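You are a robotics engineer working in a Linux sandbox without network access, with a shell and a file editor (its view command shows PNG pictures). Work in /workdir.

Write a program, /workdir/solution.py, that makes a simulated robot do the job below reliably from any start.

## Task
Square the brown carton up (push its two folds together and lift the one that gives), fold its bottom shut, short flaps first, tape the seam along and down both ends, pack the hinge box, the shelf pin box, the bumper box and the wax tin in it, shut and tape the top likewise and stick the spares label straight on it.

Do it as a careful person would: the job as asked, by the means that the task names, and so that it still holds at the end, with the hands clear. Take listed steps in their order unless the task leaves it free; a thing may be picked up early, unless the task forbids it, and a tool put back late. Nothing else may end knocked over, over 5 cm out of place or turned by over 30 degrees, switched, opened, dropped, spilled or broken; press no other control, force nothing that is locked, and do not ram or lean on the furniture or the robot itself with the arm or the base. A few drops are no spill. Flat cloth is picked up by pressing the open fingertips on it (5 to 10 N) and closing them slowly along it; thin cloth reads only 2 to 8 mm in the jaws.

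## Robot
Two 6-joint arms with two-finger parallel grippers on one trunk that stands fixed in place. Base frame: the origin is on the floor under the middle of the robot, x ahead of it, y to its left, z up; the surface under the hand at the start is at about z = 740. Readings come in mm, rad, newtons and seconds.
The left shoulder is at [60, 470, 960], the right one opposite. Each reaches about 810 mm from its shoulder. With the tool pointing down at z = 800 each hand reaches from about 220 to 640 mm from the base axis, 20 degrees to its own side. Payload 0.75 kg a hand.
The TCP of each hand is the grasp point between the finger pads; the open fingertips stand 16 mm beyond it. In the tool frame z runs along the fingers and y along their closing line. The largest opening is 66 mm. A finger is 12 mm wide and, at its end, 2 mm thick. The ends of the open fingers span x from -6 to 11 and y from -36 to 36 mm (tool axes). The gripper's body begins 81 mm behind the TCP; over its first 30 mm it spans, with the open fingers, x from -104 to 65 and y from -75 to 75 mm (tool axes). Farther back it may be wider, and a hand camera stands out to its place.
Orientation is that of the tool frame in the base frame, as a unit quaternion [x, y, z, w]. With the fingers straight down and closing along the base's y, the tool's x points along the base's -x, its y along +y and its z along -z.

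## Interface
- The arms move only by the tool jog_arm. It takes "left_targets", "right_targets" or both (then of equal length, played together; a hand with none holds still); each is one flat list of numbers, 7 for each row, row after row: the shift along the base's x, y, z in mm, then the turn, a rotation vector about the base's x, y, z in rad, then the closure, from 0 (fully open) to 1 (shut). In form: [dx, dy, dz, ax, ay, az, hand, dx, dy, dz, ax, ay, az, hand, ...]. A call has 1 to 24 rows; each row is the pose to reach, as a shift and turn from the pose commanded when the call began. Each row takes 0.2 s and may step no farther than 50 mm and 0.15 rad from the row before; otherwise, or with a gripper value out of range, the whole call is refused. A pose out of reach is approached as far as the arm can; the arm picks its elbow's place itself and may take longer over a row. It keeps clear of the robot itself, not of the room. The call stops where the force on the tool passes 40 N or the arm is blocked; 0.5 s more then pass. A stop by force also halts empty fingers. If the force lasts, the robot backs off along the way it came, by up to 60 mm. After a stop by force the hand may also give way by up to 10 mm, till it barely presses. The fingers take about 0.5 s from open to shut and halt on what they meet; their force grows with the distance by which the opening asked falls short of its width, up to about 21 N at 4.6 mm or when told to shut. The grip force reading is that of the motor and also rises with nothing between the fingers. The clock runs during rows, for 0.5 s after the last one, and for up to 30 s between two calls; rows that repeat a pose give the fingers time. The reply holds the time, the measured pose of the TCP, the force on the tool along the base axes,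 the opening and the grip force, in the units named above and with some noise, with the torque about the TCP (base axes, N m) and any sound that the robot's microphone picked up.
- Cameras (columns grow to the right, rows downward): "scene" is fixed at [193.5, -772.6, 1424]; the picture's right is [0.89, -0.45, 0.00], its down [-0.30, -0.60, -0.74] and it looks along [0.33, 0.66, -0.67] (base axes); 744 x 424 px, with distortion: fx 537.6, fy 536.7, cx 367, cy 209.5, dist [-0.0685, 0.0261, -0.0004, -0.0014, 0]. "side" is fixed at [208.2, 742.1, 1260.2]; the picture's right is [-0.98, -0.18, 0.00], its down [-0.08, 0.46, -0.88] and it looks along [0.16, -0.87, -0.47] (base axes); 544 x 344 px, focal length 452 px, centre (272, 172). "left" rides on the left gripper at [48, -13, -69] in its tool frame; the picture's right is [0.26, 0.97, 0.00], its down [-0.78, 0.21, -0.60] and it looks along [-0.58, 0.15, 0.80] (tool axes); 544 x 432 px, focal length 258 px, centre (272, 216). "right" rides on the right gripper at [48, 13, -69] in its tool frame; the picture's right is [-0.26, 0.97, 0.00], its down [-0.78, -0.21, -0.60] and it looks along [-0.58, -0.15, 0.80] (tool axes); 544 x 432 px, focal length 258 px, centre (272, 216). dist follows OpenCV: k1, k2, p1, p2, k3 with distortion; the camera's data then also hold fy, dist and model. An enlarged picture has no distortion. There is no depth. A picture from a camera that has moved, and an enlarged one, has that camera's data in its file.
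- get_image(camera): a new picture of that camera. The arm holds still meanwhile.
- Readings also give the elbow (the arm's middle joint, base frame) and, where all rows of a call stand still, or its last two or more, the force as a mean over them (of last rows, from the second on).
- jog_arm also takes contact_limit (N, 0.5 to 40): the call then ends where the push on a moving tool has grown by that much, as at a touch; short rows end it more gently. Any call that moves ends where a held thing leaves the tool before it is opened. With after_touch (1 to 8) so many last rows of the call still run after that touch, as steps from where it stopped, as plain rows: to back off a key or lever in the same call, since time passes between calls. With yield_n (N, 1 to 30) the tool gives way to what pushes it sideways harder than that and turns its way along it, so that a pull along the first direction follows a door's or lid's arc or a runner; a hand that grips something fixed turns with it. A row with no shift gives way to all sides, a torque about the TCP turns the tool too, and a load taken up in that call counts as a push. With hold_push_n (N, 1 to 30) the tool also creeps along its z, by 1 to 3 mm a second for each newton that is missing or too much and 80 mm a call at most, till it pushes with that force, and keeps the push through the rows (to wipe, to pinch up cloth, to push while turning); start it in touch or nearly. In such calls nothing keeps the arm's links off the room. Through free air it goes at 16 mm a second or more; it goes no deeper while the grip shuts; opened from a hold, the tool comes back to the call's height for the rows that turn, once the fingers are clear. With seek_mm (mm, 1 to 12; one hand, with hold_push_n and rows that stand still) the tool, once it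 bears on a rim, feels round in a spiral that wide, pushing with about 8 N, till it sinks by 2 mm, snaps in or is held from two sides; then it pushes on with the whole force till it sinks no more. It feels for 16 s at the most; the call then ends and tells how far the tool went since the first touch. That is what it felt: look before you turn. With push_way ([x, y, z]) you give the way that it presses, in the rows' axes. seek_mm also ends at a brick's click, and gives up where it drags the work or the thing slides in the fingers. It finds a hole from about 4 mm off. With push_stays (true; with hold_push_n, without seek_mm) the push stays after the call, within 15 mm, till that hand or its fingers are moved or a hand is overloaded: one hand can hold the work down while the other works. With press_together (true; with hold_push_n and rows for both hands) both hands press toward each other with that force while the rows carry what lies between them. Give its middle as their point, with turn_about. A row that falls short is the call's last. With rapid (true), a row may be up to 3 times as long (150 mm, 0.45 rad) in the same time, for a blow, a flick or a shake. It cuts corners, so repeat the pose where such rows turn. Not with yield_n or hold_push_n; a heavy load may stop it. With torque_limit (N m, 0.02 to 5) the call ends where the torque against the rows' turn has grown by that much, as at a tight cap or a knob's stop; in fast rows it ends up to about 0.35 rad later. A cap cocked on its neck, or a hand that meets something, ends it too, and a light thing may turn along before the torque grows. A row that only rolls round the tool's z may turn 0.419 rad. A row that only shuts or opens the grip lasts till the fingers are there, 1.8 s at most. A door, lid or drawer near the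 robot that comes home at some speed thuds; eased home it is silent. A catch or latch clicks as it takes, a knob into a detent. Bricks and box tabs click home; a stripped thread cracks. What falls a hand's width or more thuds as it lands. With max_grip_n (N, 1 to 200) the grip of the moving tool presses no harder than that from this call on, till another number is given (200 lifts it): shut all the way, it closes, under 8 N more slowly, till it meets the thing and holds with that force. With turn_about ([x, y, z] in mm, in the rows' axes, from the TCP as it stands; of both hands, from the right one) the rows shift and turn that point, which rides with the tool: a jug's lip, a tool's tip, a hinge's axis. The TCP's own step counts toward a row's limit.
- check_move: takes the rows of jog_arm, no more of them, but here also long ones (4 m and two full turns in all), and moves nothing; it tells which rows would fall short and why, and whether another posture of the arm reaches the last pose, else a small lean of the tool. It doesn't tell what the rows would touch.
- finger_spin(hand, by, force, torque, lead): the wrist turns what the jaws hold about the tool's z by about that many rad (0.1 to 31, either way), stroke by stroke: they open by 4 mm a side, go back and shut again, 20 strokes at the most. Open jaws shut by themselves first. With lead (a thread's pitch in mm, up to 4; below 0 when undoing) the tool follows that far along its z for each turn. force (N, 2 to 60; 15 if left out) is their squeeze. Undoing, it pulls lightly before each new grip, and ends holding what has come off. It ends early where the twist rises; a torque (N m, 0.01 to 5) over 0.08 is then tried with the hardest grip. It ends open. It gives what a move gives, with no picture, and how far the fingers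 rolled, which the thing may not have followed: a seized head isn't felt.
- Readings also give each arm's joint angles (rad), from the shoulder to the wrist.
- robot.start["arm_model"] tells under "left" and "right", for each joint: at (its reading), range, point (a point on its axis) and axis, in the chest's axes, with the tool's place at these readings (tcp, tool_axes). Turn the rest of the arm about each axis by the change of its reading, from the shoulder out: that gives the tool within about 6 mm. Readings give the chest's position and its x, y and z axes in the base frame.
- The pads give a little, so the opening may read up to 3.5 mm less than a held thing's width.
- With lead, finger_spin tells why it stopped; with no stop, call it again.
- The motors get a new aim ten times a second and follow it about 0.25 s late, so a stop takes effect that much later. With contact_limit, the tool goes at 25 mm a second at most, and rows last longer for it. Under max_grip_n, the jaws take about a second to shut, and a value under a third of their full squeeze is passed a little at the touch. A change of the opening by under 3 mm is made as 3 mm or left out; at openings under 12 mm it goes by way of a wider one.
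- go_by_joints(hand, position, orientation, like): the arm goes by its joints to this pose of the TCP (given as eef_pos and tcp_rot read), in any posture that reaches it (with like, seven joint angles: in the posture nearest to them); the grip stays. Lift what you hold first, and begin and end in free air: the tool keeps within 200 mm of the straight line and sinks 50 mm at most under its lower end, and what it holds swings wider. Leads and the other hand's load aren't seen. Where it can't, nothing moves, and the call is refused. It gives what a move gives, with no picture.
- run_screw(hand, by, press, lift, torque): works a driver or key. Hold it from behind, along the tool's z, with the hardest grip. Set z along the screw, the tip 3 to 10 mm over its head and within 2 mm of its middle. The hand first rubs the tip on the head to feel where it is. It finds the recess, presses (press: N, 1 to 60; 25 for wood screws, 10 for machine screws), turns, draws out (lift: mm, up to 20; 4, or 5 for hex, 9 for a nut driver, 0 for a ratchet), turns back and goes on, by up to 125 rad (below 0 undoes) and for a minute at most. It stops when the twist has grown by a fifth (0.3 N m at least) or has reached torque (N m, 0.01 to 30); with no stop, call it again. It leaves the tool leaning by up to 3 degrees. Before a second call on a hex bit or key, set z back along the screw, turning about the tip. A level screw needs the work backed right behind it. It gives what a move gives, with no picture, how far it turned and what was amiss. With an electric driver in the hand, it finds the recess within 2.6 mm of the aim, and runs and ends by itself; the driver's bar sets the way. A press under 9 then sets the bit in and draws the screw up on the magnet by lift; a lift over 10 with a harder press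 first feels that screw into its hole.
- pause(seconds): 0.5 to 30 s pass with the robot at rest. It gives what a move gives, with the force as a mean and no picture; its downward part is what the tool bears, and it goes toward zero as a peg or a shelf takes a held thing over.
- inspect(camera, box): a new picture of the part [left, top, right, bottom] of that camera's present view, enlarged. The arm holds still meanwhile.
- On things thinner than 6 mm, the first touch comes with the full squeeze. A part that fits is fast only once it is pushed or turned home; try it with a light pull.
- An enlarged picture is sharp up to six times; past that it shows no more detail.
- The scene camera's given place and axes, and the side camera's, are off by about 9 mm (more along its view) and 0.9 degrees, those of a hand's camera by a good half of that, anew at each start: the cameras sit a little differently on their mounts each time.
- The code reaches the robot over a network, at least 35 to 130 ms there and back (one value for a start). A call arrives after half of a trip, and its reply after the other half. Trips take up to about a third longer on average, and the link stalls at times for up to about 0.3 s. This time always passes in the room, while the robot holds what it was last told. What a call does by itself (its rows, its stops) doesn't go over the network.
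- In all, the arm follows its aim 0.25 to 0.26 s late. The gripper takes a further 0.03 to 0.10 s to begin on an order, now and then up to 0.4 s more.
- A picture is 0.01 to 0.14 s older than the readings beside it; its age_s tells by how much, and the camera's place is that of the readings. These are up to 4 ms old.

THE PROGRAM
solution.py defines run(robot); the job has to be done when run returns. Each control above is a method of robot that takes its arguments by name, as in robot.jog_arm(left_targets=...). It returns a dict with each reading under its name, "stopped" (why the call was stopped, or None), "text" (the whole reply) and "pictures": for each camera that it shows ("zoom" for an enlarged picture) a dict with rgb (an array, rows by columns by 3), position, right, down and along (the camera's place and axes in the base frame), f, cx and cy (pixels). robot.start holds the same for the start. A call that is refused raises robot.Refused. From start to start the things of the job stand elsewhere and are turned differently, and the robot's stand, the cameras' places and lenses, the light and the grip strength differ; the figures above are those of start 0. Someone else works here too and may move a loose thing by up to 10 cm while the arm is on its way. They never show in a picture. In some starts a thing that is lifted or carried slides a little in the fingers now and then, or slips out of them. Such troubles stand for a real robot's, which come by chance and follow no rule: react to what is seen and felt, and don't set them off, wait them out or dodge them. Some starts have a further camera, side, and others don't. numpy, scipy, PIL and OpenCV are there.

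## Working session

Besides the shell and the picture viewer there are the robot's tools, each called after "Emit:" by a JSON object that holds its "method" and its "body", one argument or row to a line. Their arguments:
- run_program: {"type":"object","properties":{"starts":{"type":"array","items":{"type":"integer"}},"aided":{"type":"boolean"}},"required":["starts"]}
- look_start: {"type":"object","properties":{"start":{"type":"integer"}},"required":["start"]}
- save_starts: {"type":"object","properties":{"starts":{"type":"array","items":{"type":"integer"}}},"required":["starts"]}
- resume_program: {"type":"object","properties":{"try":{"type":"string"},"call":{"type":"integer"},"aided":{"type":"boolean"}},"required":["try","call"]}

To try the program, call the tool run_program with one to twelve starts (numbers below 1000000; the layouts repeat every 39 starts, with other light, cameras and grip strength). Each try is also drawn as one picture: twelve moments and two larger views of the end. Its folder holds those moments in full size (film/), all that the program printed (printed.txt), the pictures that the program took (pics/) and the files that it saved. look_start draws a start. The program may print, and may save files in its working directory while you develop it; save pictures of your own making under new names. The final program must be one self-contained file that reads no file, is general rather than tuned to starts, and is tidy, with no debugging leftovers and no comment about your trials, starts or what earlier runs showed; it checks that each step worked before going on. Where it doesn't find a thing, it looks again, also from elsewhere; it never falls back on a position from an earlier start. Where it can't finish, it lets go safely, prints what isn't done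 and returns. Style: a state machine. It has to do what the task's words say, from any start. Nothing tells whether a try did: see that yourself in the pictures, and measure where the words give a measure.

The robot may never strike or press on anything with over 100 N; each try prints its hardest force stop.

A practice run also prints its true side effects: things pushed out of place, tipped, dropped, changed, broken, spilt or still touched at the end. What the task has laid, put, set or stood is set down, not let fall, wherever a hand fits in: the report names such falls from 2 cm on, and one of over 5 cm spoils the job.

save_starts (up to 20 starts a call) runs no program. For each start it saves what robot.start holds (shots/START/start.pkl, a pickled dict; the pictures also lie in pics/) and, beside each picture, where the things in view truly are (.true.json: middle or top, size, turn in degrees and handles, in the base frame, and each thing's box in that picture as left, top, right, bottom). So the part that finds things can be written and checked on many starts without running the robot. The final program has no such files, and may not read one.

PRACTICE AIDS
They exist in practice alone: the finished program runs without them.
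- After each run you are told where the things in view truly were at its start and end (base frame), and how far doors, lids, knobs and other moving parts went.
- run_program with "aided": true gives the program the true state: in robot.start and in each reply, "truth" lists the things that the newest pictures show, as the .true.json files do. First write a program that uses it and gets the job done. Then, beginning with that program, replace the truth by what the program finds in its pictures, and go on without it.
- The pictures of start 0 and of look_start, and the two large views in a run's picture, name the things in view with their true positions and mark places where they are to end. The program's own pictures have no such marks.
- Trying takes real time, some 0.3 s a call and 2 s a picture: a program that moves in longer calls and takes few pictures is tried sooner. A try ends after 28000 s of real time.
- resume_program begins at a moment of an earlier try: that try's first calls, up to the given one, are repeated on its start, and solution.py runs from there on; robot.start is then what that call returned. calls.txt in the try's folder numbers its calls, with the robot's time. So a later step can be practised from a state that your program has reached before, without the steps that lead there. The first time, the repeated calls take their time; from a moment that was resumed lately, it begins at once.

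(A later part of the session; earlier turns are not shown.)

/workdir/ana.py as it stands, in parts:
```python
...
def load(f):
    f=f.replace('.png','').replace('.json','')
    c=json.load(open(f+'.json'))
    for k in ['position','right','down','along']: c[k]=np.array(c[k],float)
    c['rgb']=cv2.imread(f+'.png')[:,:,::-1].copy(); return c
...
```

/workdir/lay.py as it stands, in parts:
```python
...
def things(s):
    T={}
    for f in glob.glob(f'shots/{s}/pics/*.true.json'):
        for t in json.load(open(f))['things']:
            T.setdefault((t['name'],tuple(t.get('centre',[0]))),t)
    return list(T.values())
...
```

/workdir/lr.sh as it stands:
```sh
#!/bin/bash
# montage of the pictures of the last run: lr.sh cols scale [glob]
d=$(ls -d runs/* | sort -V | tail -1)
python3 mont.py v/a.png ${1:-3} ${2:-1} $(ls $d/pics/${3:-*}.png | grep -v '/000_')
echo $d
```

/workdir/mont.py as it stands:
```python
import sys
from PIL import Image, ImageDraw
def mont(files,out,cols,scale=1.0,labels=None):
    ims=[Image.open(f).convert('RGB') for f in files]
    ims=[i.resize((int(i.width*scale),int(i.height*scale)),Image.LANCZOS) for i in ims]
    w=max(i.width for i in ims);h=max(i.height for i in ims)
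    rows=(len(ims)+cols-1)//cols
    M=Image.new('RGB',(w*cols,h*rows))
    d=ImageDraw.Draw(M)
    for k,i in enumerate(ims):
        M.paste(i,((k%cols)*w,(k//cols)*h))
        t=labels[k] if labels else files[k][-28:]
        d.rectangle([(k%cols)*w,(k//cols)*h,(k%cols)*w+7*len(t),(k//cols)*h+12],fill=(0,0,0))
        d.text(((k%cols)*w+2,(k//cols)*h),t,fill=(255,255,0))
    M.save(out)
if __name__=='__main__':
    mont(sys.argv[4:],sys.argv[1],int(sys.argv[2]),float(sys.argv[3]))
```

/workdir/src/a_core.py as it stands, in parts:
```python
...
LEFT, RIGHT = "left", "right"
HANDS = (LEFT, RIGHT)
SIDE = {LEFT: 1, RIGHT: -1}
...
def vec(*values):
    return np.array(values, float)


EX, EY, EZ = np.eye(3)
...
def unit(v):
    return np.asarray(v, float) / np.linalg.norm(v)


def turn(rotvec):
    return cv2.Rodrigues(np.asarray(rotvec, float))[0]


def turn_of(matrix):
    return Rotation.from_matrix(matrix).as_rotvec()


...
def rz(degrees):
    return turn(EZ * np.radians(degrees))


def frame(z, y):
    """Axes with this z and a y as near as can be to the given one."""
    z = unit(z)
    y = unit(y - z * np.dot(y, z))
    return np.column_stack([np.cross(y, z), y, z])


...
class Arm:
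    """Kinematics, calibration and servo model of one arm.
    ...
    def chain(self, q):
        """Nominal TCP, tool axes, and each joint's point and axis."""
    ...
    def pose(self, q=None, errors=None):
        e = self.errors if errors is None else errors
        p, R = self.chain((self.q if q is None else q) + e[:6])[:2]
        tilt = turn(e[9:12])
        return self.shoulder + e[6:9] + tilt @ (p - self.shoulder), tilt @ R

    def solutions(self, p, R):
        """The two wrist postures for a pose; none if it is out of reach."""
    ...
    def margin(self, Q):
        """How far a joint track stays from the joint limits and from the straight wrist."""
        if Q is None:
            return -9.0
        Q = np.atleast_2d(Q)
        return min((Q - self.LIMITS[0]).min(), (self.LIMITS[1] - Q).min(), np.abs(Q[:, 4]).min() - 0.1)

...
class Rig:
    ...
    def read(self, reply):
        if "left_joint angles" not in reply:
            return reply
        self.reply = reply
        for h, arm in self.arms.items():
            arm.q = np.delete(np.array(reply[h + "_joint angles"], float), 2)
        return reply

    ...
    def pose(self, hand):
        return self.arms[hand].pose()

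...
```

Emit:
{"method": "resume_program", "body": {
  "try": "078_start0",
  "call": 156,
  "aided": true
}}

```text
start 0: the program ran to its end; ended at 317 s after 23 calls; force stops 0; side effects: none; picture: runs/079_start0/film.png
truly, at the start (base frame, mm): brown carton middle [460.0, -98.0, 742.0], turned -90.0 degrees; hinge box middle [367.0, 90.0, 760.0], turned -70.0 degrees; brown carton inside top [415.0, -98.0, 828.0], turned -90.0 degrees; shelf pin box middle [328.0, 222.0, 755.0], turned 138.0 degrees; bumper box middle [453.0, 215.0, 752.0], turned 140.0 degrees; wax tin middle [465.0, 92.0, 757.0], turned -99.0 degrees; spares label middle [605.0, 142.0, 815.0], turned -90.0 degrees; brown carton back bottom flap middle [366.0, -268.0, 752.0], turned to 0.0 degrees (shut 90.0, open 0.0); brown carton front bottom flap middle [366.0, -98.0, 742.0], turned to 0.0 degrees (shut 90.0, open 0.0); brown carton back wall middle [460.0, -268.0, 752.0], turned to 178.0 degrees (shut 90.0, open 0.0); brown carton left bottom flap middle [370.0, -63.0, 749.0], turned to 0.0 degrees (shut 90.0, open 0.0); brown carton right bottom flap middle [370.0, -303.0, 745.0], turned to -0.0 degrees (shut 90.0, open 0.0); brown carton left wall middle [460.0, -63.0, 749.0], turned to 2.0 degrees (shut 90.0, open 0.0); brown carton right wall middle [460.0, -303.0, 745.0], turned to 2.0 degrees (shut 90.0, open 0.0); brown carton back top flap middle [554.0, -268.0, 752.0], turned to 0.0 degrees (shut 90.0, open 0.0); brown carton front top flap middle [554.0, -98.0, 742.0], turned to 0.0 degrees (shut 90.0, open 0.0)
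truly, at the end (base frame, mm): brown carton middle [266.0, -60.0, 876.0], turned -92.0 degrees; hinge box middle [363.0, 116.0, 760.0], turned -82.0 degrees; brown carton inside top [353.0, -63.0, 921.0], turned -92.0 degrees; shelf pin box middle [328.0, 222.0, 755.0], turned 138.0 degrees; bumper box middle [453.0, 215.0, 752.0], turned 140.0 degrees; wax tin middle [465.0, 92.0, 757.0], turned -99.0 degrees; spares label middle [310.0, -60.0, 929.0], turned 177.0 degrees; brown carton left bottom flap middle [357.0, 18.0, 922.0], turned to 91.6 degrees (shut 90.0, open 0.0); brown carton left wall middle [357.0, 61.0, 877.0], turned to 91.9 degrees (shut 90.0, open 0.0); brown carton front bottom flap middle [309.0, -62.0, 927.0], turned to 90.4 degrees (shut 90.0, open 0.0); brown carton back bottom flap middle [396.0, -59.0, 927.0], turned to 90.3 degrees (shut 90.0, open 0.0); brown carton right wall middle [349.0, -182.0, 876.0], turned to 91.9 degrees (shut 90.0, open 0.0); brown carton right bottom flap middle [348.0, -139.0, 918.0], turned to 96.7 degrees (shut 90.0, open 0.0); brown carton left top flap middle [357.0, 61.0, 787.0], turned to 0.8 degrees (shut 90.0, open 0.0); brown carton back wall middle [440.0, -61.0, 877.0], turned to 88.1 degrees (shut 90.0, open 0.0); brown carton front top flap middle [267.0, -60.0, 783.0], turned to 0.9 degrees (shut 90.0, open 0.0)
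truly, parts that move: brown carton back bottom flap turns from 90 (shut) to 0 (open) degrees: 0 at the start, 0 to 90.3 on the way, 90.3 at the end; brown carton front bottom flap turns from 90 (shut) to 0 (open) degrees: 0 at the start, 0 to 90.4 on the way, 90.4 at the end; brown carton back wall turns from 90 (shut) to 0 (open) degrees: 178 at the start, 88.1 to 178 on the way, 88.1 at the end; brown carton left bottom flap turns from 90 (shut) to 0 (open) degrees: 0 at the start, 0 to 91.7 on the way, 91.6 at the end; brown carton right bottom flap turns from 90 (shut) to 0 (open) degrees: -0 at the start, -0 to 96.8 on the way, 96.7 at the end; brown carton left wall turns from 90 (shut) to 0 (open) degrees: 2 at the start, 2 to 91.9 on the way, 91.9 at the end; brown carton right wall turns from 90 (shut) to 0 (open) degrees: 2 at the start, 2 to 91.9 on the way, 91.9 at the end; brown carton back top flap turns from 90 (shut) to 0 (open) degrees: 0 at the start, 0 to 0.2 on the way, 0.2 at the end
0.4978900842140931 [[ 0.9  0.4  1.7 -1.3 -0.6 -0.5]
 [ 0.9  0.5  1.8 -1.1 -0.7 -0.8]]
above l[309, -72, 1011] F[1, -1, 3] r[308, -241, 1029] F[3, 1, 0] C[266, -114, 876] y-90 t90 bBf=90 fBf=90 ftf=2 lBf=92 lw=92 rBf=97 [0.2, [310.0, -125.0, 980.0], 179.0, 32, [951.0, 1008.0]]
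25 l[305, -62, 979] F[1, -1, 2] r[308, -241, 1030] F[4, 2, 0] C[266, -114, 876] y-90 t90 bBf=90 fBf=90 ftf=2 lBf=92 lw=92 rBf=97 [0.2, [306.0, -118.0, 953.0], 179.0, 27, [929.0, 977.0]]
0 l[310, -53, 944] F[0, 0, 6] r[307, -241, 1029] F[2, 1, 0] C[266, -114, 876] y-90 t90 bBf=90 fBf=90 lBf=92 lw=92 rBf=97 [0.2, [310.0, -113.0, 935.0], 180.0, 1, [929.0, 942.0]]
press l[312, -52, 944] F[1, 1, 5] r[312, -150, 949] F[-4, -8, 9] C[269, -113, 876] y-90 t90 bBf=90 fBf=90 lBf=92 lw=92 rBf=97 [0.2, [313.0, -112.0, 935.0], 180.0, 0, [928.0, 941.0]]
wipe l[317, -49, 943] F[-2, 2, 5] r[319, -113, 949] F[-2, -9, 8] C[273, -111, 876] y-89 t90 bBf=90 fBf=90 ftf=-2 lBf=92 lw=92 rBf=97 [0.2, [317.0, -110.0, 935.0], -180.0, 0, [928.0, 941.0]]
open l[315, -51, 947] F[0, 4, 9] r[318, -113, 948] F[-1, -7, 7] C[273, -111, 876] y-89 t90 bBf=90 fBf=90 ftf=-2 lBf=92 lw=92 rBf=97 [11.4, [317.0, -109.0, 934.0], -180.0, 0, [928.0, 939.0]]
out l[303, -28, 947] F[2, -7, 5] r[311, -104, 949] F[-2, -2, 4] C[265, -105, 877] y-88 t90 bBf=90 fBf=90 ftf=4 lBf=92 lw=92 rBf=97 [11.6, [309.0, -101.0, 930.0], -178.0, 1, [929.0, 930.0]]
away l[313, 76, 1004] F[4, -5, -2] r[310, -105, 948] F[-2, -3, 4] C[265, -104, 876] y-88 t90 bBf=90 fBf=90 ftf=4 lBf=92 lw=92 rBf=97 [13.1, [309.0, -101.0, 929.0], -178.0, 0, [928.0, 930.0]]
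wipe l[313, 76, 1004] F[4, -3, -3] r[311, -62, 948] F[-4, -8, 6] C[266, -60, 876] y-92 t90 bBf=90 fBf=90 lBf=92 lw=92 rBf=97 [13.1, [310.0, -60.0, 929.0], 177.0, 0, [928.0, 931.0]]
end l[312, 76, 1003] F[3, -4, -2] r[309, -310, 1046] F[4, 2, 1] C[266, -60, 876] y-92 t90 bBf=90 fBf=90 lBf=92 lw=92 rBf=97 [13.1, [310.0, -60.0, 929.0], 177.0, 0, [928.0, 931.0]]
```

```bash
cd /workdir && ./lr.sh 3 .8
```

```text
runs/079_start0
```

View /workdir/v/a.png

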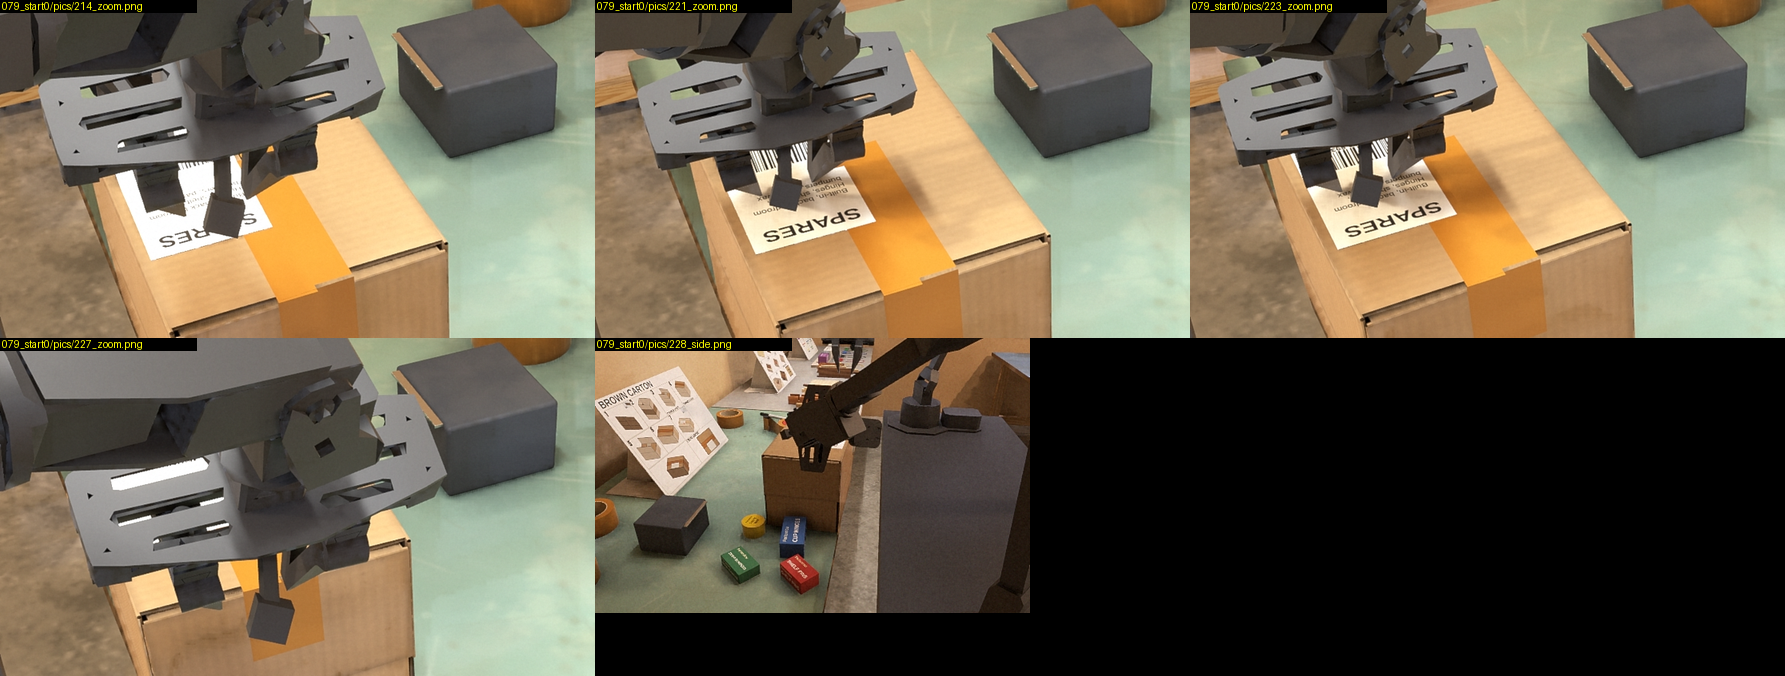

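```bash
cd /workdir
cat sfm.py ba.py fit.py gen.py; sed -n '/^def run/,$p' runs/040_start0/solution.py; grep -E "^(pre|in|grip|out| )" runs/043_start0/printed.txt | cut -c1-200; cat shots/1/pics/000_left.json
```

```text
from lib0 import *
import sys
from scipy.optimize import least_squares
from scipy.sparse import lil_matrix
D=pickle.load(open('runs/040_start0/cal.pkl','rb'))
# finger masks from darkness statistics
M={}
for h in SG:
    g=np.stack([cv2.cvtColor(d[4]['rgb'],cv2.COLOR_RGB2GRAY) for d in D if d[0]==h]); m=(np.median(g,0)<45).astype(np.uint8)
    M[h]=cv2.dilate(cv2.morphologyEx(m,cv2.MORPH_OPEN,np.ones((3,3))),np.ones((13,13)))==0
cv2.imwrite('v/m.png',np.hstack([M[L],M[Rt]])*255)
sift=cv2.SIFT_create(contrastThreshold=.015)
def Rc(c): return np.stack([c['right'],c['down'],c['along']],1)
F=[]
for h,q,p,R,c in D:
    g=cv2.cvtColor(c['rgb'],cv2.COLOR_RGB2GRAY); U=[];E=[]
    k,e=sift.detectAndCompute(g,M[h].astype(np.uint8)); U.append(np.array([x.pt for x in k])); E.append(e)
    s=1.3; X,Y=np.meshgrid(np.arange(220,800,1/s),np.arange(350,-560,-1/s))
    P=np.stack([X.ravel(),Y.ravel(),np.full(X.size,755.)],1); u=(proj(c,P)-.5).astype(np.float32); d=P-c['position']; z=d@c['along']
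    u[(z<50)|(np.linalg.norm(d,axis=1)>550)]=-99
    mx,my=u[:,0].reshape(X.shape),u[:,1].reshape(X.shape)
    o=cv2.remap(g,mx,my,cv2.INTER_CUBIC); m=cv2.erode(cv2.remap(M[h].astype(np.uint8),mx,my,cv2.INTER_NEAREST),np.ones((9,9)))
    k,e=sift.detectAndCompute(o,m)
    if k:
        pt=np.array([x.pt for x in k])-.25; U.append(proj(c,np.column_stack([220+pt[:,0]/s,350-pt[:,1]/s,np.full(len(pt),755.)]))); E.append(e)
    U[0]=U[0]+.25
    U=np.vstack(U); E=np.vstack(E); E=np.sqrt(E/E.sum(1,keepdims=True))
    F.append((U,E.astype(np.float32)))
print([len(f[0]) for f in F])
def rays(c,u): return np.column_stack([(u[:,0]-c['cx'])/c['f'],(u[:,1]-c['cy'])/c['f'],np.ones(len(u))])
pairs=[]
for i in range(len(D)):
    for j in range(i):
        S=F[i][1]@F[j][1].T; a=S.argmax(1); top=np.partition(S,-2,1)[:,-2:]; d1,d2=np.sqrt(np.maximum(2-2*top[:,1],0)),np.sqrt(np.maximum(2-2*top[:,0],0))
        k=np.nonzero((d1<.8*d2)&(S.argmax(0)[a]==np.arange(len(a))))[0]; a=a[k]
        if len(k)<12: continue
        ci,cj=D[i][4],D[j][4]; ri,rj=rays(ci,F[i][0][k]),rays(cj,F[j][0][a])
        Em,inl=cv2.findEssentialMat(ri[:,:2].copy(),rj[:,:2].copy(),np.eye(3),cv2.RANSAC,.999,1.2/258)
        if inl is None or inl.sum()<14: continue
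        inl=inl.ravel()>0; pairs.append((i,j,k[inl],a[inl]))
print(len(pairs),sum(len(p[2]) for p in pairs))
pickle.dump((F,pairs),open('v/sfm.pkl','wb'))
n=np.zeros(len(D),int)
for i,j,k,a in pairs: n[i]+=len(k); n[j]+=len(k)
print(n)
from lib0 import *
import scipy.sparse as sp
from scipy.sparse.csgraph import connected_components
D=pickle.load(open('runs/040_start0/cal.pkl','rb')); F,pairs=pickle.load(open('v/sfm.pkl','rb')); N=len(D)
def Rc(c): return np.stack([c['right'],c['down'],c['along']],1)
def rays(c,u): return np.column_stack([(u[:,0]-c['cx'])/c['f'],(u[:,1]-c['cy'])/c['f'],np.ones(len(u))])
C0=np.array([d[4]['position'] for d in D]); R0=np.array([Rot.from_matrix(Rc(d[4])).as_matrix() for d in D])
I=np.concatenate([[i]*len(k) for i,j,k,a in pairs]);J=np.concatenate([[j]*len(k) for i,j,k,a in pairs])
K=np.concatenate([p[2] for p in pairs]);A=np.concatenate([p[3] for p in pairs])
RY_=[rays(d[4],f[0]) for d,f in zip(D,F)]; off=np.cumsum([0]+[len(r) for r in RY_]); RA=np.vstack(RY_); RA/=np.linalg.norm(RA,axis=1)[:,None]
gi,gj=off[I]+K,off[J]+A
C,R=C0.copy(),R0.copy()
def epi(Ci,Ri,Cj,Rj):
    a=np.einsum('nij,nj->ni',Ri,RA[gi]); b=np.einsum('nij,nj->ni',Rj,RA[gj]); t=Cj-Ci
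    return np.einsum('ni,ni->n',np.cross(a,b),t)/np.sqrt((np.cross(t,a)**2).sum(1)+(np.cross(t,b)**2).sum(1)+1e-6)*258
for s in [20]*3+[10]*3+[5]*3+[2]*4+[1]*4:
    r=epi(C[I],R[I],C[J],R[J]); cols=[]
    for side_ in (0,1):
        for k in range(6):
            d=np.zeros(6); d[k]=1e-4; dR=rotm(d[3:]/100)
            cols.append(((epi(C[I]+d[:3],dR@R[I],C[J],R[J]) if side_==0 else epi(C[I],R[I],C[J]+d[:3],dR@R[J]))-r)/1e-4)
    Jm=sp.csr_matrix((np.array(cols).T.ravel(),(np.repeat(np.arange(len(r)),12),np.column_stack([I[:,None]*6+np.arange(6),J[:,None]*6+np.arange(6)]).ravel())),shape=(len(r),6*N))
    w=1/(1+(r/s)**2)**2/s**2; x0=np.column_stack([C-C0,Rot.from_matrix(R@R0.transpose(0,2,1)).as_rotvec()*100]).ravel(); pw=np.tile([1/15**2]*3+[1/5**2]*3,N)*3
    dx=-np.linalg.solve((Jm.T@sp.diags(w)@Jm).toarray()+np.diag(pw),Jm.T@(w*r)+pw*x0).reshape(N,6)
    C+=dx[:,:3]; R=Rot.from_rotvec(dx[:,3:]/100).as_matrix()@R
print('med',np.median(np.abs(r)),(np.abs(r)<1).mean())
ok=np.abs(r)<1.2
n,lab=connected_components(sp.coo_matrix((np.ones(ok.sum()),(gi[ok],gj[ok])),shape=(len(RA),)*2),directed=False)
cnt=np.bincount(lab); g=np.nonzero(cnt[lab]>=3)[0]; _,pt=np.unique(lab[g],return_inverse=True); cam=np.searchsorted(off,g,'right')-1; uv=RA[g,:2]/RA[g,2:]
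d=np.einsum('nij,nj->ni',R[cam],RA[g]); Pm=np.eye(3)-d[:,:,None]*d[:,None,:]; M=pt.max()+1
H=np.zeros((M,3,3)); bb=np.zeros((M,3)); np.add.at(H,pt,Pm); np.add.at(bb,pt,np.einsum('nij,nj->ni',Pm,C[cam])); X=np.linalg.solve(H+1e-6*np.eye(3),bb[...,None])[...,0]
def skew(v): Z=np.zeros(len(v)); return np.stack([np.stack([Z,-v[:,2],v[:,1]],1),np.stack([v[:,2],Z,-v[:,0]],1),np.stack([-v[:,1],v[:,0],Z],1)],1)
for s in [3,3,2,2,1,1,1,.7,.7,.7,.7,.7]:
    d=X[pt]-C[cam]; x=np.einsum('nji,nj->ni',R[cam],d); z=np.maximum(x[:,2],20); r=(x[:,:2]/z[:,None]-uv)*258
    Jx=np.zeros((len(g),2,3)); Jx[:,0,0]=Jx[:,1,1]=258/z; Jx[:,:,2]=-258*x[:,:2]/z[:,None]**2; Jp=Jx@R[cam].transpose(0,2,1); Jc=np.concatenate([-Jp,Jp@skew(d)/100],2)
    w=1/(1+(r**2).sum(1)/s**2)**2/.3**2*(x[:,2]>20); rows=np.arange(2*len(g)).reshape(-1,2,1)
    A_=sp.csr_matrix((Jc.ravel(),(np.broadcast_to(rows,Jc.shape).ravel(),np.broadcast_to(cam[:,None,None]*6+np.arange(6),Jc.shape).ravel())),shape=(2*len(g),6*N))
    B_=sp.csr_matrix((Jp.ravel(),(np.broadcast_to(rows,Jp.shape).ravel(),np.broadcast_to(pt[:,None,None]*3+np.arange(3),Jp.shape).ravel())),shape=(2*len(g),3*M))
    W=sp.diags(np.repeat(w,2)); H=np.zeros((M,3,3)); np.add.at(H,pt,w[:,None,None]*Jp.transpose(0,2,1)@Jp); Hi=sp.bsr_matrix((np.linalg.inv(H+1e-3*np.eye(3)),np.arange(M),np.arange(M+1))).tocsr()
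    x0=np.column_stack([C-C0,Rot.from_matrix(R@R0.transpose(0,2,1)).as_rotvec()*100]).ravel(); pw=np.tile([1/15**2]*3+[1/5**2]*3,N)
    E=A_.T@W@B_; gc=A_.T@W@r.ravel()+pw*x0; gp=B_.T@W@r.ravel(); S=(A_.T@W@A_-E@Hi@E.T).toarray()+np.diag(pw)
    dx=-np.linalg.solve(S,gc-E@(Hi@gp)); X-=(Hi@(gp+E.T@dx)).reshape(-1,3); dx=dx.reshape(N,6); C+=dx[:,:3]; R=Rot.from_rotvec(dx[:,3:]/100).as_matrix()@R
e=np.linalg.norm(r,axis=1); print('pts',M,'obs',len(g),'med',np.median(e),(e<1).mean())
nn=np.bincount(cam[e<1],minlength=N)
np.set_printoptions(precision=1)
for i in range(N): print(i,D[i][0][0],nn[i],C[i]-C0[i],np.degrees(rotv(R[i]@R0[i].T)))
pickle.dump((C,R,nn,X,pt,cam,uv,e),open('v/ba.pkl','wb'))
from lib0 import *
from scipy.optimize import least_squares
from lib0 import _rx,_ry,_rz
D=pickle.load(open('runs/040_start0/cal.pkl','rb')); C,R,nn,X,*_=pickle.load(open('v/ba.pkl','rb'))
def Rc(c): return Rot.from_matrix(np.stack([c['right'],c['down'],c['along']],1)).as_matrix()
use=[i for i in range(len(D)) if nn[i]>70]
def tau(h,q):
    def U(q):
        p,Rm,e,w=fk(h,q); return 9.81e-3*(.8*(e[2]+960)/2+.9*(e[2]+w[2])/2+.3*w[2]+.75*(p+Rm@V(-15,0,-110))[2])
    return np.array([(U(q+d*1e-5)-U(q))/1e-5 for d in np.eye(6)])
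TAU=[tau(d[0],d[1]) for d in D]
def model(i,x,mode):
    h,q,p,Rt_,c=D[i]; a=x[7:].reshape(2,-1)[int(h==Rt)]; t=TAU[i]
    dq=a[:6]/100
    if 'f' in mode: dq=dq+a[12:18]/100*t/V(1,5,3,.6,.8,.1)
    if 'b' in mode: dq=dq+a[18:24]/100*np.tanh(t/V(1,.3,.2,.05,.05,.02))
    if 's' in mode: dq=dq+a[24:30]/100*q
    if 'h' in mode: dq=dq+a[36:42]/100*np.sin(q)+a[42:48]/100*np.cos(q)
    p0,R0=fk(h,q)[:2]; p1,R1=fk(h,q+dq)[:2]
    if 'B' in mode: Rb=rotm(a[33:36]/100); p1=sh(h)+Rb@(p1-sh(h))+a[30:33]; R1=Rb@R1
    p1=p+p1-p0; R1=R1@R0.T@Rt_
    cp=Rt_.T@(c['position']-p)+a[6:9]; cR=rotm(a[9:12]/100)@Rt_.T@Rc(c)
    return p1+R1@cp,R1@cR,p1,R1
def res(x,mode):
    G=rotm(x[3:6]/100); o=V(450,0,750); r=[]
    for i in use:
        c,Rm,*_=model(i,x,mode); r+=[*(c-(o+x[:3]+(1+x[6]/100)*G@(C[i]-o))),*(rotv(Rm@(G@R[i]).T)*200)]
    return np.concatenate([r,x/10])
for mode in ('','f','fb','fs','fB','fh','fbsBh'):
    s=least_squares(res,np.zeros(7+2*48),args=(mode,),max_nfev=8); r=s.fun[:6*len(use)].reshape(-1,6)
    print(repr(mode),'rms mm',np.sqrt((r[:,:3]**2).mean()).round(2),'deg',np.degrees(np.sqrt((r[:,3:]**2).mean())/200).round(2),'G',s.x[:7])
    for a in s.x[7:].reshape(2,-1): print('   ',*[a[k:k+6] for k in range(0,48,6) if np.abs(a[k:k+6]).max()>0])
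from lib0 import *
def hull(h,q):
    p,R,e,w=fk(h,q)
    return np.array([p+R@V(*v) for v in ((0,0,16),(0,75,-85),(0,-75,-85),(62,0,-85),(-115,0,-110))]+[w,(w+e)/2])
def ok(h,q,zmin=850):
    P=hull(h,q)
    return margin(q)>.15 and P[:,2].min()>zmin and not any(x<230 and z<1030 for x,y,z in P) and not any(x>590 and z<1080 for x,y,z in P)
def poses(h,n,seed):
    rng=np.random.default_rng(seed); out=[]
    while len(out)<n:
        P=V(rng.uniform(400,560),rng.uniform(-200,120),745)
        az=rng.uniform(-np.pi,np.pi); el=rng.uniform(.5,1.5); d=V(np.cos(az)*np.cos(el),np.sin(az)*np.cos(el),-np.sin(el))
        p,R=lookat(h,P,d,rng.uniform(230,400),rng.normal(size=3))
        S=[q for q in ik2(h,p,R) if ok(h,q) and abs(q[4])>.3]
        if S: out.append(S[rng.integers(len(S))])
    return out
if __name__=='__main__':
    np.set_printoptions(precision=2)
    res={}
    for h in SG:
        Q=poses(h,300,1); cur=ik(h,V(330,SG[h]*420,1050),DOWN); seq=[]
        while len(seq)<26:
            Q.sort(key=lambda q:-min([np.linalg.norm((q-s)*V(3,3,3,1,1,.5)) for s in seq+[cur]])+.35*np.linalg.norm((q-cur)*V(3,3,3,1,1,.5)))
            for q in Q:
                if all(ok(h,cur+(q-cur)*k/12,840) for k in range(1,12)): break
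            seq.append(q); cur=q; Q=[x for x in Q if x is not q]
        res[h]=np.round(seq,2).tolist(); print(np.array(seq))
    open('e.py','w').write('SEQ=%r\n'%res+'''
def run(robot):
    b=Bot(robot); D=[]
    park={h:ik(h,V(330,SG[h]*420,1050),DOWN) for h in SG}
    qgo(b,park)
    for h in SG:
        for q in SEQ[h]:
            qmove(b,h,V(*q)); r=robot.pause(seconds=.5); c=b.pic(h); D.append((h,q6(b,h),b.p(h),b.R(h),c))
        up=q6(b,h)-V(0,.35,0,0,0,0); qmove(b,h,up); qmove(b,h,park[h])
    pickle.dump(D,open('cal.pkl','wb'))
''')
def run(robot):
    b=Bot(robot); D=[]
    park={h:ik(h,V(330,SG[h]*420,1050),DOWN) for h in SG}
    qgo(b,park)
    for h in SG:
        for q in SEQ[h]:
            qmove(b,h,V(*q)); r=robot.pause(seconds=.5); c=b.pic(h); D.append((h,q6(b,h),b.p(h),b.R(h),c))
        up=q6(b,h)-V(0,.35,0,0,0,0); qmove(b,h,up); qmove(b,h,park[h])
    pickle.dump(D,open('cal.pkl','wb'))
pre l[331, 300, 1057] F[4, -3, 1] r[304, -211, 916] F[-1, -2, -5] C[465, -210, 742] y-90 t0 lw=87 
in l[331, 300, 1057] F[3, -2, 1] r[350, -212, 916] F[1, 2, -4] C[465, -210, 742] y-90 t0 lw=87 
grip l[330, 300, 1057] F[3, -2, 0] r[349, -212, 917] F[1, 3, 0] C[464, -210, 742] y-90 t0 lw=87 2.7
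 r[359, -211, 973] F[-2, 0, -6] C[435, -208, 778] y-91 t12 lw=87 2.7
 r[401, -157, 1071] F[-5, -4, -4] C[357, -150, 863] y-91 t46 lw=86 2.7
 r[441, -98, 1033] F[-7, -4, -4] C[289, -95, 879] y-90 t78 bBf=-2 lw=86 2.7
 r[463, -101, 1008] F[-7, -5, -3] C[289, -93, 877] y-91 t87 bBf=-2 lw=86 2.7
 r[464, -100, 998] F[4, 1, 11] C[286, -92, 877] y-90 t90 lw=86 2.7
out l[330, 301, 1057] F[2, -2, 0] r[455, -97, 1031] F[-6, -4, -3] C[285, -92, 876] y-90 t90 lw=86 
{"position": [234.5, 59.5, 1112.0], "right": [-0.2513, 0.9677, 0.0218], "down": [0.7821, 0.1898, 0.5936], "along": [0.5703, 0.1663, -0.8045], "f": 257.8, "cx": 272.0, "cy": 216.0, "age_s": 0.051}
```

```bash
cd /workdir && python3 - <<'EOF'
import pickle,numpy as np
from lay import things
from scipy.spatial.transform import Rotation as Ro
np.set_printoptions(precision=1,suppress=True,linewidth=200)
sizes={}
for s in range(40):
    st=pickle.load(open(f'shots/{s}/start.pkl','rb'))
    o=[]
    for h in ('left','right'):
        c=st['pictures'][h]; R=Ro.from_quat(st[h+'_tcp_rot']).as_matrix()
        o+=[c['rgb'].shape[:2],round(c['f']),'dist' in c,R.T@(np.array(c['position'])-st[h+'_eef_pos']),(R.T@c['along']).round(2).tolist() if h=='left' else '',np.array(st[h+'_eef_pos']).round()]
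    for t in things(s):
        if 'size' in t: sizes.setdefault(t['name'],set()).add((tuple(t['size']),t.get('centre',[0,0,0])[2]))
    if s%3==0: print(s,*o,st['chest position'])
for k,v in sizes.items():
    if 'flap' not in k and 'wall' not in k: print(k,sorted(v)[:8])
print([ (s,h) for s in range(40) for h in ('left','right') if 'dist' in pickle.load(open(f'shots/{s}/start.pkl','rb'))['pictures'][h]])
P=np.array([[*pickle.load(open(f'shots/{s}/start.pkl','rb'))['left_eef_pos'],*pickle.load(open(f'shots/{s}/start.pkl','rb'))['right_eef_pos']] for s in range(40)]); print(P.min(0),P.max(0))
e=pickle.load(open('cal/0.pkl','rb'))
for h in e: print(h,np.degrees(e[h][:6]),e[h][6:9],np.degrees(e[h][9:12]),e[h][12:15],np.degrees(e[h][15:]))
EOF
```

```text
0 (432, 544) 258 False [ 46.9 -13.1 -68.8] [-0.58, 0.15, 0.8] [ 261.  125. 1076.] (432, 544) 258 False [ 47.9  12.4 -69.4]  [ 374. -184.  998.] [0.1, -0.1, 960.0]
3 (432, 544) 258 False [ 47.9 -13.6 -68.4] [-0.58, 0.15, 0.8] [ 289.   13. 1076.] (432, 544) 258 False [ 48.5  12.5 -69.4]  [ 414. -398. 1019.] [-0.1, 0.2, 960.1]
6 (432, 544) 258 False [ 46.9 -12.7 -69. ] [-0.58, 0.15, 0.8] [ 336.  110. 1017.] (432, 544) 258 False [ 47.8  12.3 -69.6]  [ 327. -132.  992.] [-0.1, -0.1, 960.0]
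9 (432, 544) 258 False [ 47.  -12.  -68.7] [-0.58, 0.15, 0.8] [ 347.  234. 1073.] (432, 544) 258 False [ 47.7  12.6 -69.3]  [338. -99. 993.] [0.1, -0.1, 960.0]
12 (432, 544) 258 False [ 47.4 -12.  -68.7] [-0.58, 0.15, 0.8] [ 315.  728. 1053.] (432, 544) 258 False [ 47.3  12.4 -69.5]  [ 325. -136.  998.] [0.0, -0.0, 959.9]
15 (432, 544) 258 False [ 48.6 -12.2 -68.9] [-0.58, 0.15, 0.8] [ 316.  161. 1042.] (432, 544) 258 False [ 47.9  12.7 -69.5]  [ 281.  -62. 1046.] [-0.2, 0.0, 960.0]
18 (432, 544) 258 False [ 46.3 -12.7 -68.4] [-0.58, 0.15, 0.8] [339.  97. 976.] (432, 544) 258 False [ 47.7  12.3 -69.5]  [ 322. -145. 1015.] [-0.1, 0.2, 960.1]
21 (432, 544) 258 False [ 49.1 -13.1 -68.7] [-0.58, 0.15, 0.8] [ 335.  114. 1041.] (432, 544) 258 False [ 48.1  12.9 -69.5]  [ 322. -146. 1053.] [0.0, -0.2, 960.1]
24 (432, 544) 258 False [ 47.6 -11.8 -68.7] [-0.58, 0.15, 0.8] [ 328.  132. 1019.] (432, 544) 258 False [ 47.5  12.9 -69.4]  [ 335. -111. 1028.] [0.2, 0.2, 960.0]
27 (432, 544) 258 False [ 48.9 -12.3 -68.8] [-0.58, 0.15, 0.8] [ 325.  141. 1016.] (432, 544) 258 False [ 48.3  13.1 -69.4]  [ 352. -226. 1039.] [0.1, -0.1, 959.9]
30 (432, 544) 258 False [ 48.5 -11.9 -68.5] [-0.58, 0.15, 0.8] [ 283.   63. 1079.] (432, 544) 258 False [ 47.9  12.7 -69.4]  [ 390. -255. 1004.] [-0.1, -0.1, 960.0]
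33 (432, 544) 258 False [ 46.8 -12.9 -68.6] [-0.58, 0.15, 0.8] [392. 611. 939.] (432, 544) 258 False [ 47.6  12.1 -69.6]  [ 381. -349.  975.] [-0.1, -0.1, 960.0]
36 (432, 544) 258 False [ 48.5 -12.2 -68.8] [-0.58, 0.15, 0.8] [310. 732. 997.] (432, 544) 258 False [ 47.9  13.3 -69.7]  [ 336. -104. 1001.] [-0.0, -0.1, 960.1]
39 (432, 544) 258 False [ 48.8 -12.8 -68.7] [-0.58, 0.15, 0.8] [ 404.  236. 1016.] (432, 544) 258 False [ 47.8  12.6 -69.4]  [338. -99. 972.] [-0.3, 0.1, 960.0]
brown carton [((240.0, 101.0, 4.0), 742.0)]
hinge box [((100.0, 52.0, 40.0), 760.0)]
brown carton inside [((228.0, 158.0), 0)]
shelf pin box [((70.0, 45.0, 30.0), 755.0)]
bumper box [((75.0, 48.0, 25.0), 752.0)]
wax tin [((54.0, 54.0, 34.0), 757.0)]
spares label [((76.0, 114.0, 0.0), 815.0)]
label feeder [((120.0, 118.0, 75.0), 777.0)]
red tape gun [((307.0, 125.0, 58.0), 769.0)]
[]
[ 261.2   12.6  939.2  270.1 -397.5  971.9] [ 418.3  731.7 1079.1  451.1  -49.7 1072. ]
left [ 0.4 -0.4 -0.4 -3.3  1.5  3.9] [ 2.3 -2.7  0.9] [ 0.1  0.8 -0.4] [ 4.5 -3.1 -3.7] [-0.3  0.4  0.7]
right [ 0.7  0.3 -0.1 -3.1 -1.5  0.1] [0.5 1.3 1. ] [-0.2 -0.3  0.7] [ 1.7 -3.7 -2.6] [ 0.4 -0.6  1. ]
```

```bash
cd /workdir && python3 mont.py v/a.png 8 .42 $(for s in 0 1 2 3 4 5 6 7 8 9 10 11 12 13 14 15 16 17 18 19; do echo shots/$s/pics/000_left.png shots/$s/pics/000_right.png; done)
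```

```text
(no output)
```

View /workdir/v/a.png

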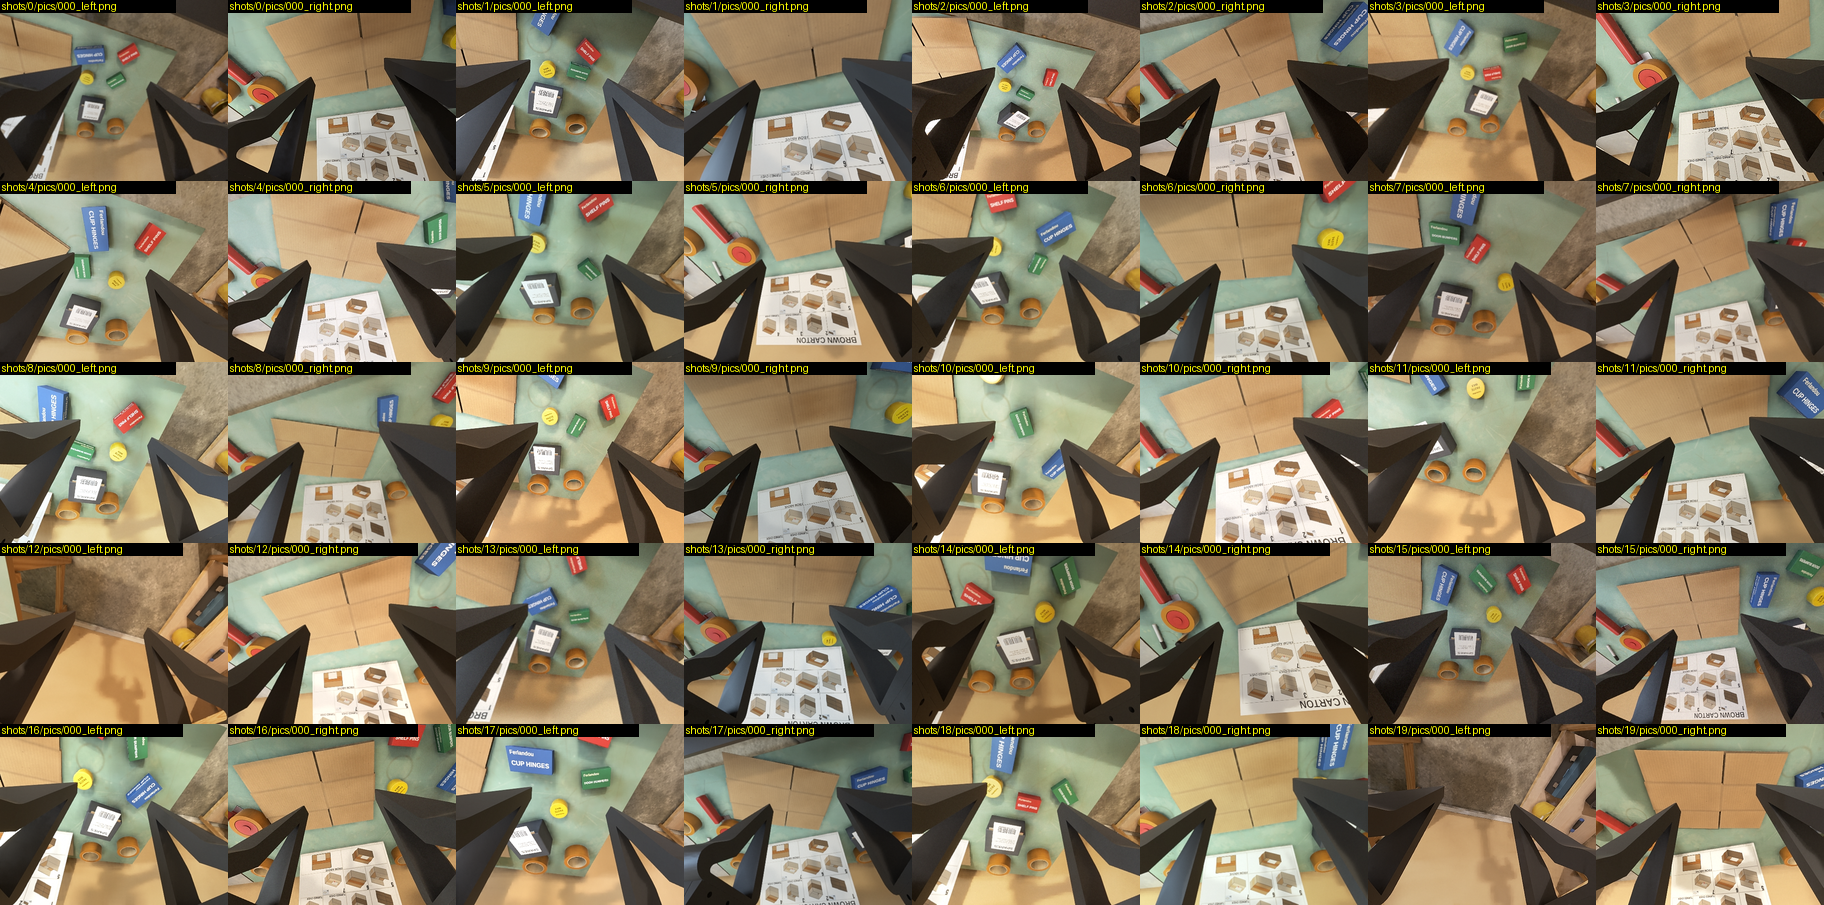

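```bash
cd /workdir && cat > design.py <<'EOF'
# choose calibration postures (A-optimal for the TCP at work postures)
import numpy as np,pickle
exec(open('src/a_core.py').read())
np.set_printoptions(precision=2,suppress=True,linewidth=200)
def lean(back,beta):
    z=-(np.cos(np.radians(beta))*EZ+np.sin(np.radians(beta))*back); return frame(z,np.cross(-EZ,back))
MOUNT={LEFT:vec(48,-13,-69),RIGHT:vec(48,13,-69)}
def hull(a,q):
    p,R,pts,_=a.chain(q); w,e=pts[3],pts[2]
    return np.array([p+R@vec(*v) for v in ((0,36,16),(0,-36,16),(0,75,-85),(0,-75,-85),(62,0,-85),(-115,0,-110))]+[w-vec(0,0,45),(w+e)/2-vec(0,0,30)])
def ok(a,q,z=890):
    P=hull(a,q); s=SIDE[a.hand]
    return min((q-a.LIMITS[0]).min(),(a.LIMITS[1]-q).min())>.15 and P[:,2].min()>z and not any(x<215 and zz<960 for x,y,zz in P) and not any(x>560 and zz<1100 for x,y,zz in P) and P[:,0].max()<640 and (P[:,1]*s).min()>-230 and P[:,2].max()<1400 and (P[:,1]*s).max()<640
def look(h,P,d,dist,roll):
    v=unit(vec(-np.sin(.36),-MOUNT[h][1]/150,np.cos(.36))); y=turn(d*roll)@unit(np.cross(d,EZ+vec(.01,0,0)))
    R=frame(d,y)@frame(v,EY).T; return P-d*dist-R@MOUNT[h],R
def J(a,q,cam):
    def f(e):
        p,R=a.pose(q,e)
        if cam: p,R=p+R@(MOUNT[a.hand]+e[12:15]),R@turn(e[15:])
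        return p,R
    p0,R0=f(np.zeros(18)); out=[]
    for d in np.eye(18)*1e-5:
        p,R=f(d); out.append(np.r_[p-p0,turn_of(R@R0.T)]/1e-5)
    return np.array(out).T,p0
SIG=np.r_[.015,.015,.015,.05,.05,.05,3,3,3,.012,.012,.012,4,4,4,.012,.012,.012]
rng=np.random.default_rng(0); RES={}
for h in HANDS:
    a=Arm(h); s=SIDE[h]; work=[]
    for _ in range(400):
        p=vec(rng.uniform(280,500),rng.uniform(-150,250) if s>0 else rng.uniform(-520,0),rng.uniform(750,930)); R=lean(rz(rng.uniform(-60,90)*s)@vec(0,s,0),rng.uniform(0,75))
        work+=[q for q in a.solutions(p,R) if a.margin(q)>.1]
    W=np.array([J(a,q,False)[0][:3] for q in work[:150]]); W=np.einsum('nij,nik->jk',W,W)/len(W)
    C=[]
    while len(C)<700:
        P=[vec(640,-170,790),vec(560,-50,770),vec(480,40,760)][rng.integers(3)]
        az=rng.uniform(-np.pi,np.pi); el=rng.uniform(.45,1.4); d=vec(np.cos(az)*np.cos(el),np.sin(az)*np.cos(el),-np.sin(el))
        if d[0]<.1: continue
        for q in a.solutions(*look(h,P,d,rng.uniform(280,450),rng.uniform(-np.pi,np.pi))):
            if ok(a,q) and abs(q[4])>.35: C.append(q)
    def info(q):
        j,p=J(a,q,True); G=np.zeros((6,1)); G[:3,0]=p-vec(500,-100,750)
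        j=np.hstack([j,G])/np.r_[[.8]*3,[.002]*3][:,None]; return j.T@j
    I=[info(q) for q in C]
    # fixed survey views
    S=[]
    for P,cam in ({LEFT:[((420,150,740),(330,230,1190)),((430,-60,740),(300,130,1180))],RIGHT:[((430,-480,740),(330,-470,1190)),((430,-150,740),(320,-300,1190))]}[h]):
        P,cam=vec(*P),vec(*cam); d=unit(P-cam); v=unit(vec(-np.sin(.36),-MOUNT[h][1]/150,np.cos(.36)))
        R=frame(d,EY)@frame(v,EY).T; q=a.solutions(cam-R@MOUNT[h],R)[0]; print(h,q,ok(a,q),a.pose(q)[0]); S.append(q)
    H0=np.diag(np.r_[1/SIG**2,1])+sum(info(q) for q in S)
    cost=lambda H:np.sqrt(np.trace(W@np.linalg.inv(H)[:18,:18]))
    for n in (6,8,10):
        sel=list(rng.integers(len(C),size=n))
        for it in range(3):
            for k in range(n):
                H=H0+sum(I[i] for j,i in enumerate(sel) if j!=k); sel[k]=int(np.argmin([cost(H+i) for i in I]))
        print(n,cost(H0+sum(I[i] for i in sel)))
        if n==8: keep=[C[i] for i in sel]
    def leg(u,v): return np.abs((u-v)*[2,2,2,1,1,.7]).max()+(1.5 if u[4]*v[4]<0 else 0)+100*(not all(ok(a,u+(v-u)*k/14,870) for k in range(1,14)))
    N=S+keep; D=np.array([[leg(u,v) for v in N] for u in N])
    import itertools
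    best=min(itertools.permutations(range(2,10)),key=lambda o:D[1,o[0]]+sum(D[i,j] for i,j in zip(o,o[1:]))+D[o[-1],0])
    o=(1,)+best+(0,); print([round(D[i,j],1) for i,j in zip(o,o[1:])]); RES[h]=np.round([N[i] for i in o],2); print(RES[h])
pickle.dump(RES,open('v/post.pkl','wb'))
EOF
python3 design.py
```

```text
left [0.53 0.13 1.25 0.3  1.77 0.52] True [ 366.32  221.69 1113.54]
left [0.75 0.19 1.22 0.4  1.49 0.61] True [ 341.96  103.98 1110.75]
6 0.8706899721573556
8 0.7653351903731295
10 0.6969564927681888
[np.float64(1.6), np.float64(101.2), np.float64(3.1), np.float64(2.6), np.float64(2.5), np.float64(4.9), np.float64(4.3), np.float64(104.8), np.float64(4.6)]
[[ 0.75  0.19  1.22  0.4   1.49  0.61]
 [ 0.99  0.94  0.81 -0.82  0.64 -1.64]
 [ 1.6   0.86  0.84 -1.1   1.68 -2.26]
 [ 1.36 -0.31  2.4  -0.98  0.89  0.16]
 [ 0.07  0.38  1.76  0.88  1.29 -1.21]
 [ 0.2  -0.18  2.54  1.72  0.52  2.31]
 [ 1.6   0.86  0.84  2.04 -1.68  0.88]
 [ 0.07  0.38  1.76 -2.26 -1.29  1.93]
 [ 1.29  0.83  0.83  2.5  -1.33 -1.7 ]
 [ 0.53  0.13  1.25  0.3   1.77  0.52]]
right [-0.06 -0.06  1.47  0.05  1.88 -0.06] True [ 367.95 -477.7  1114.27]
right [ 0.34 -0.04  1.48  0.4   1.7   0.28] True [ 359.05 -280.27 1117.06]
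6 0.8683936037819827
8 0.7506899421630643
10 0.6779311115272391
[np.float64(1.9), np.float64(3.1), np.float64(4.4), np.float64(2.7), np.float64(3.9), np.float64(1.9), np.float64(4.3), np.float64(102.3), np.float64(1.4)]
[[ 0.34 -0.04  1.48  0.4   1.7   0.28]
 [ 1.31  0.86  0.92 -1.05  1.89 -0.25]
 [ 1.05 -0.11  2.47 -1.97  0.64 -2.08]
 [-0.42  0.42  1.91 -1.64 -1.22 -1.5 ]
 [ 0.66 -0.15  2.5  -1.34 -0.48  2.42]
 [ 1.14  0.82  0.76  2.59 -1.58 -2.38]
 [ 1.19  0.84  0.72  2.34 -1.4   0.3 ]
 [ 0.64  0.06  2.13  0.64  0.36 -1.66]
 [-0.42  0.42  1.91  1.5   1.22  1.64]
 [-0.06 -0.06  1.47  0.05  1.88 -0.06]]
```

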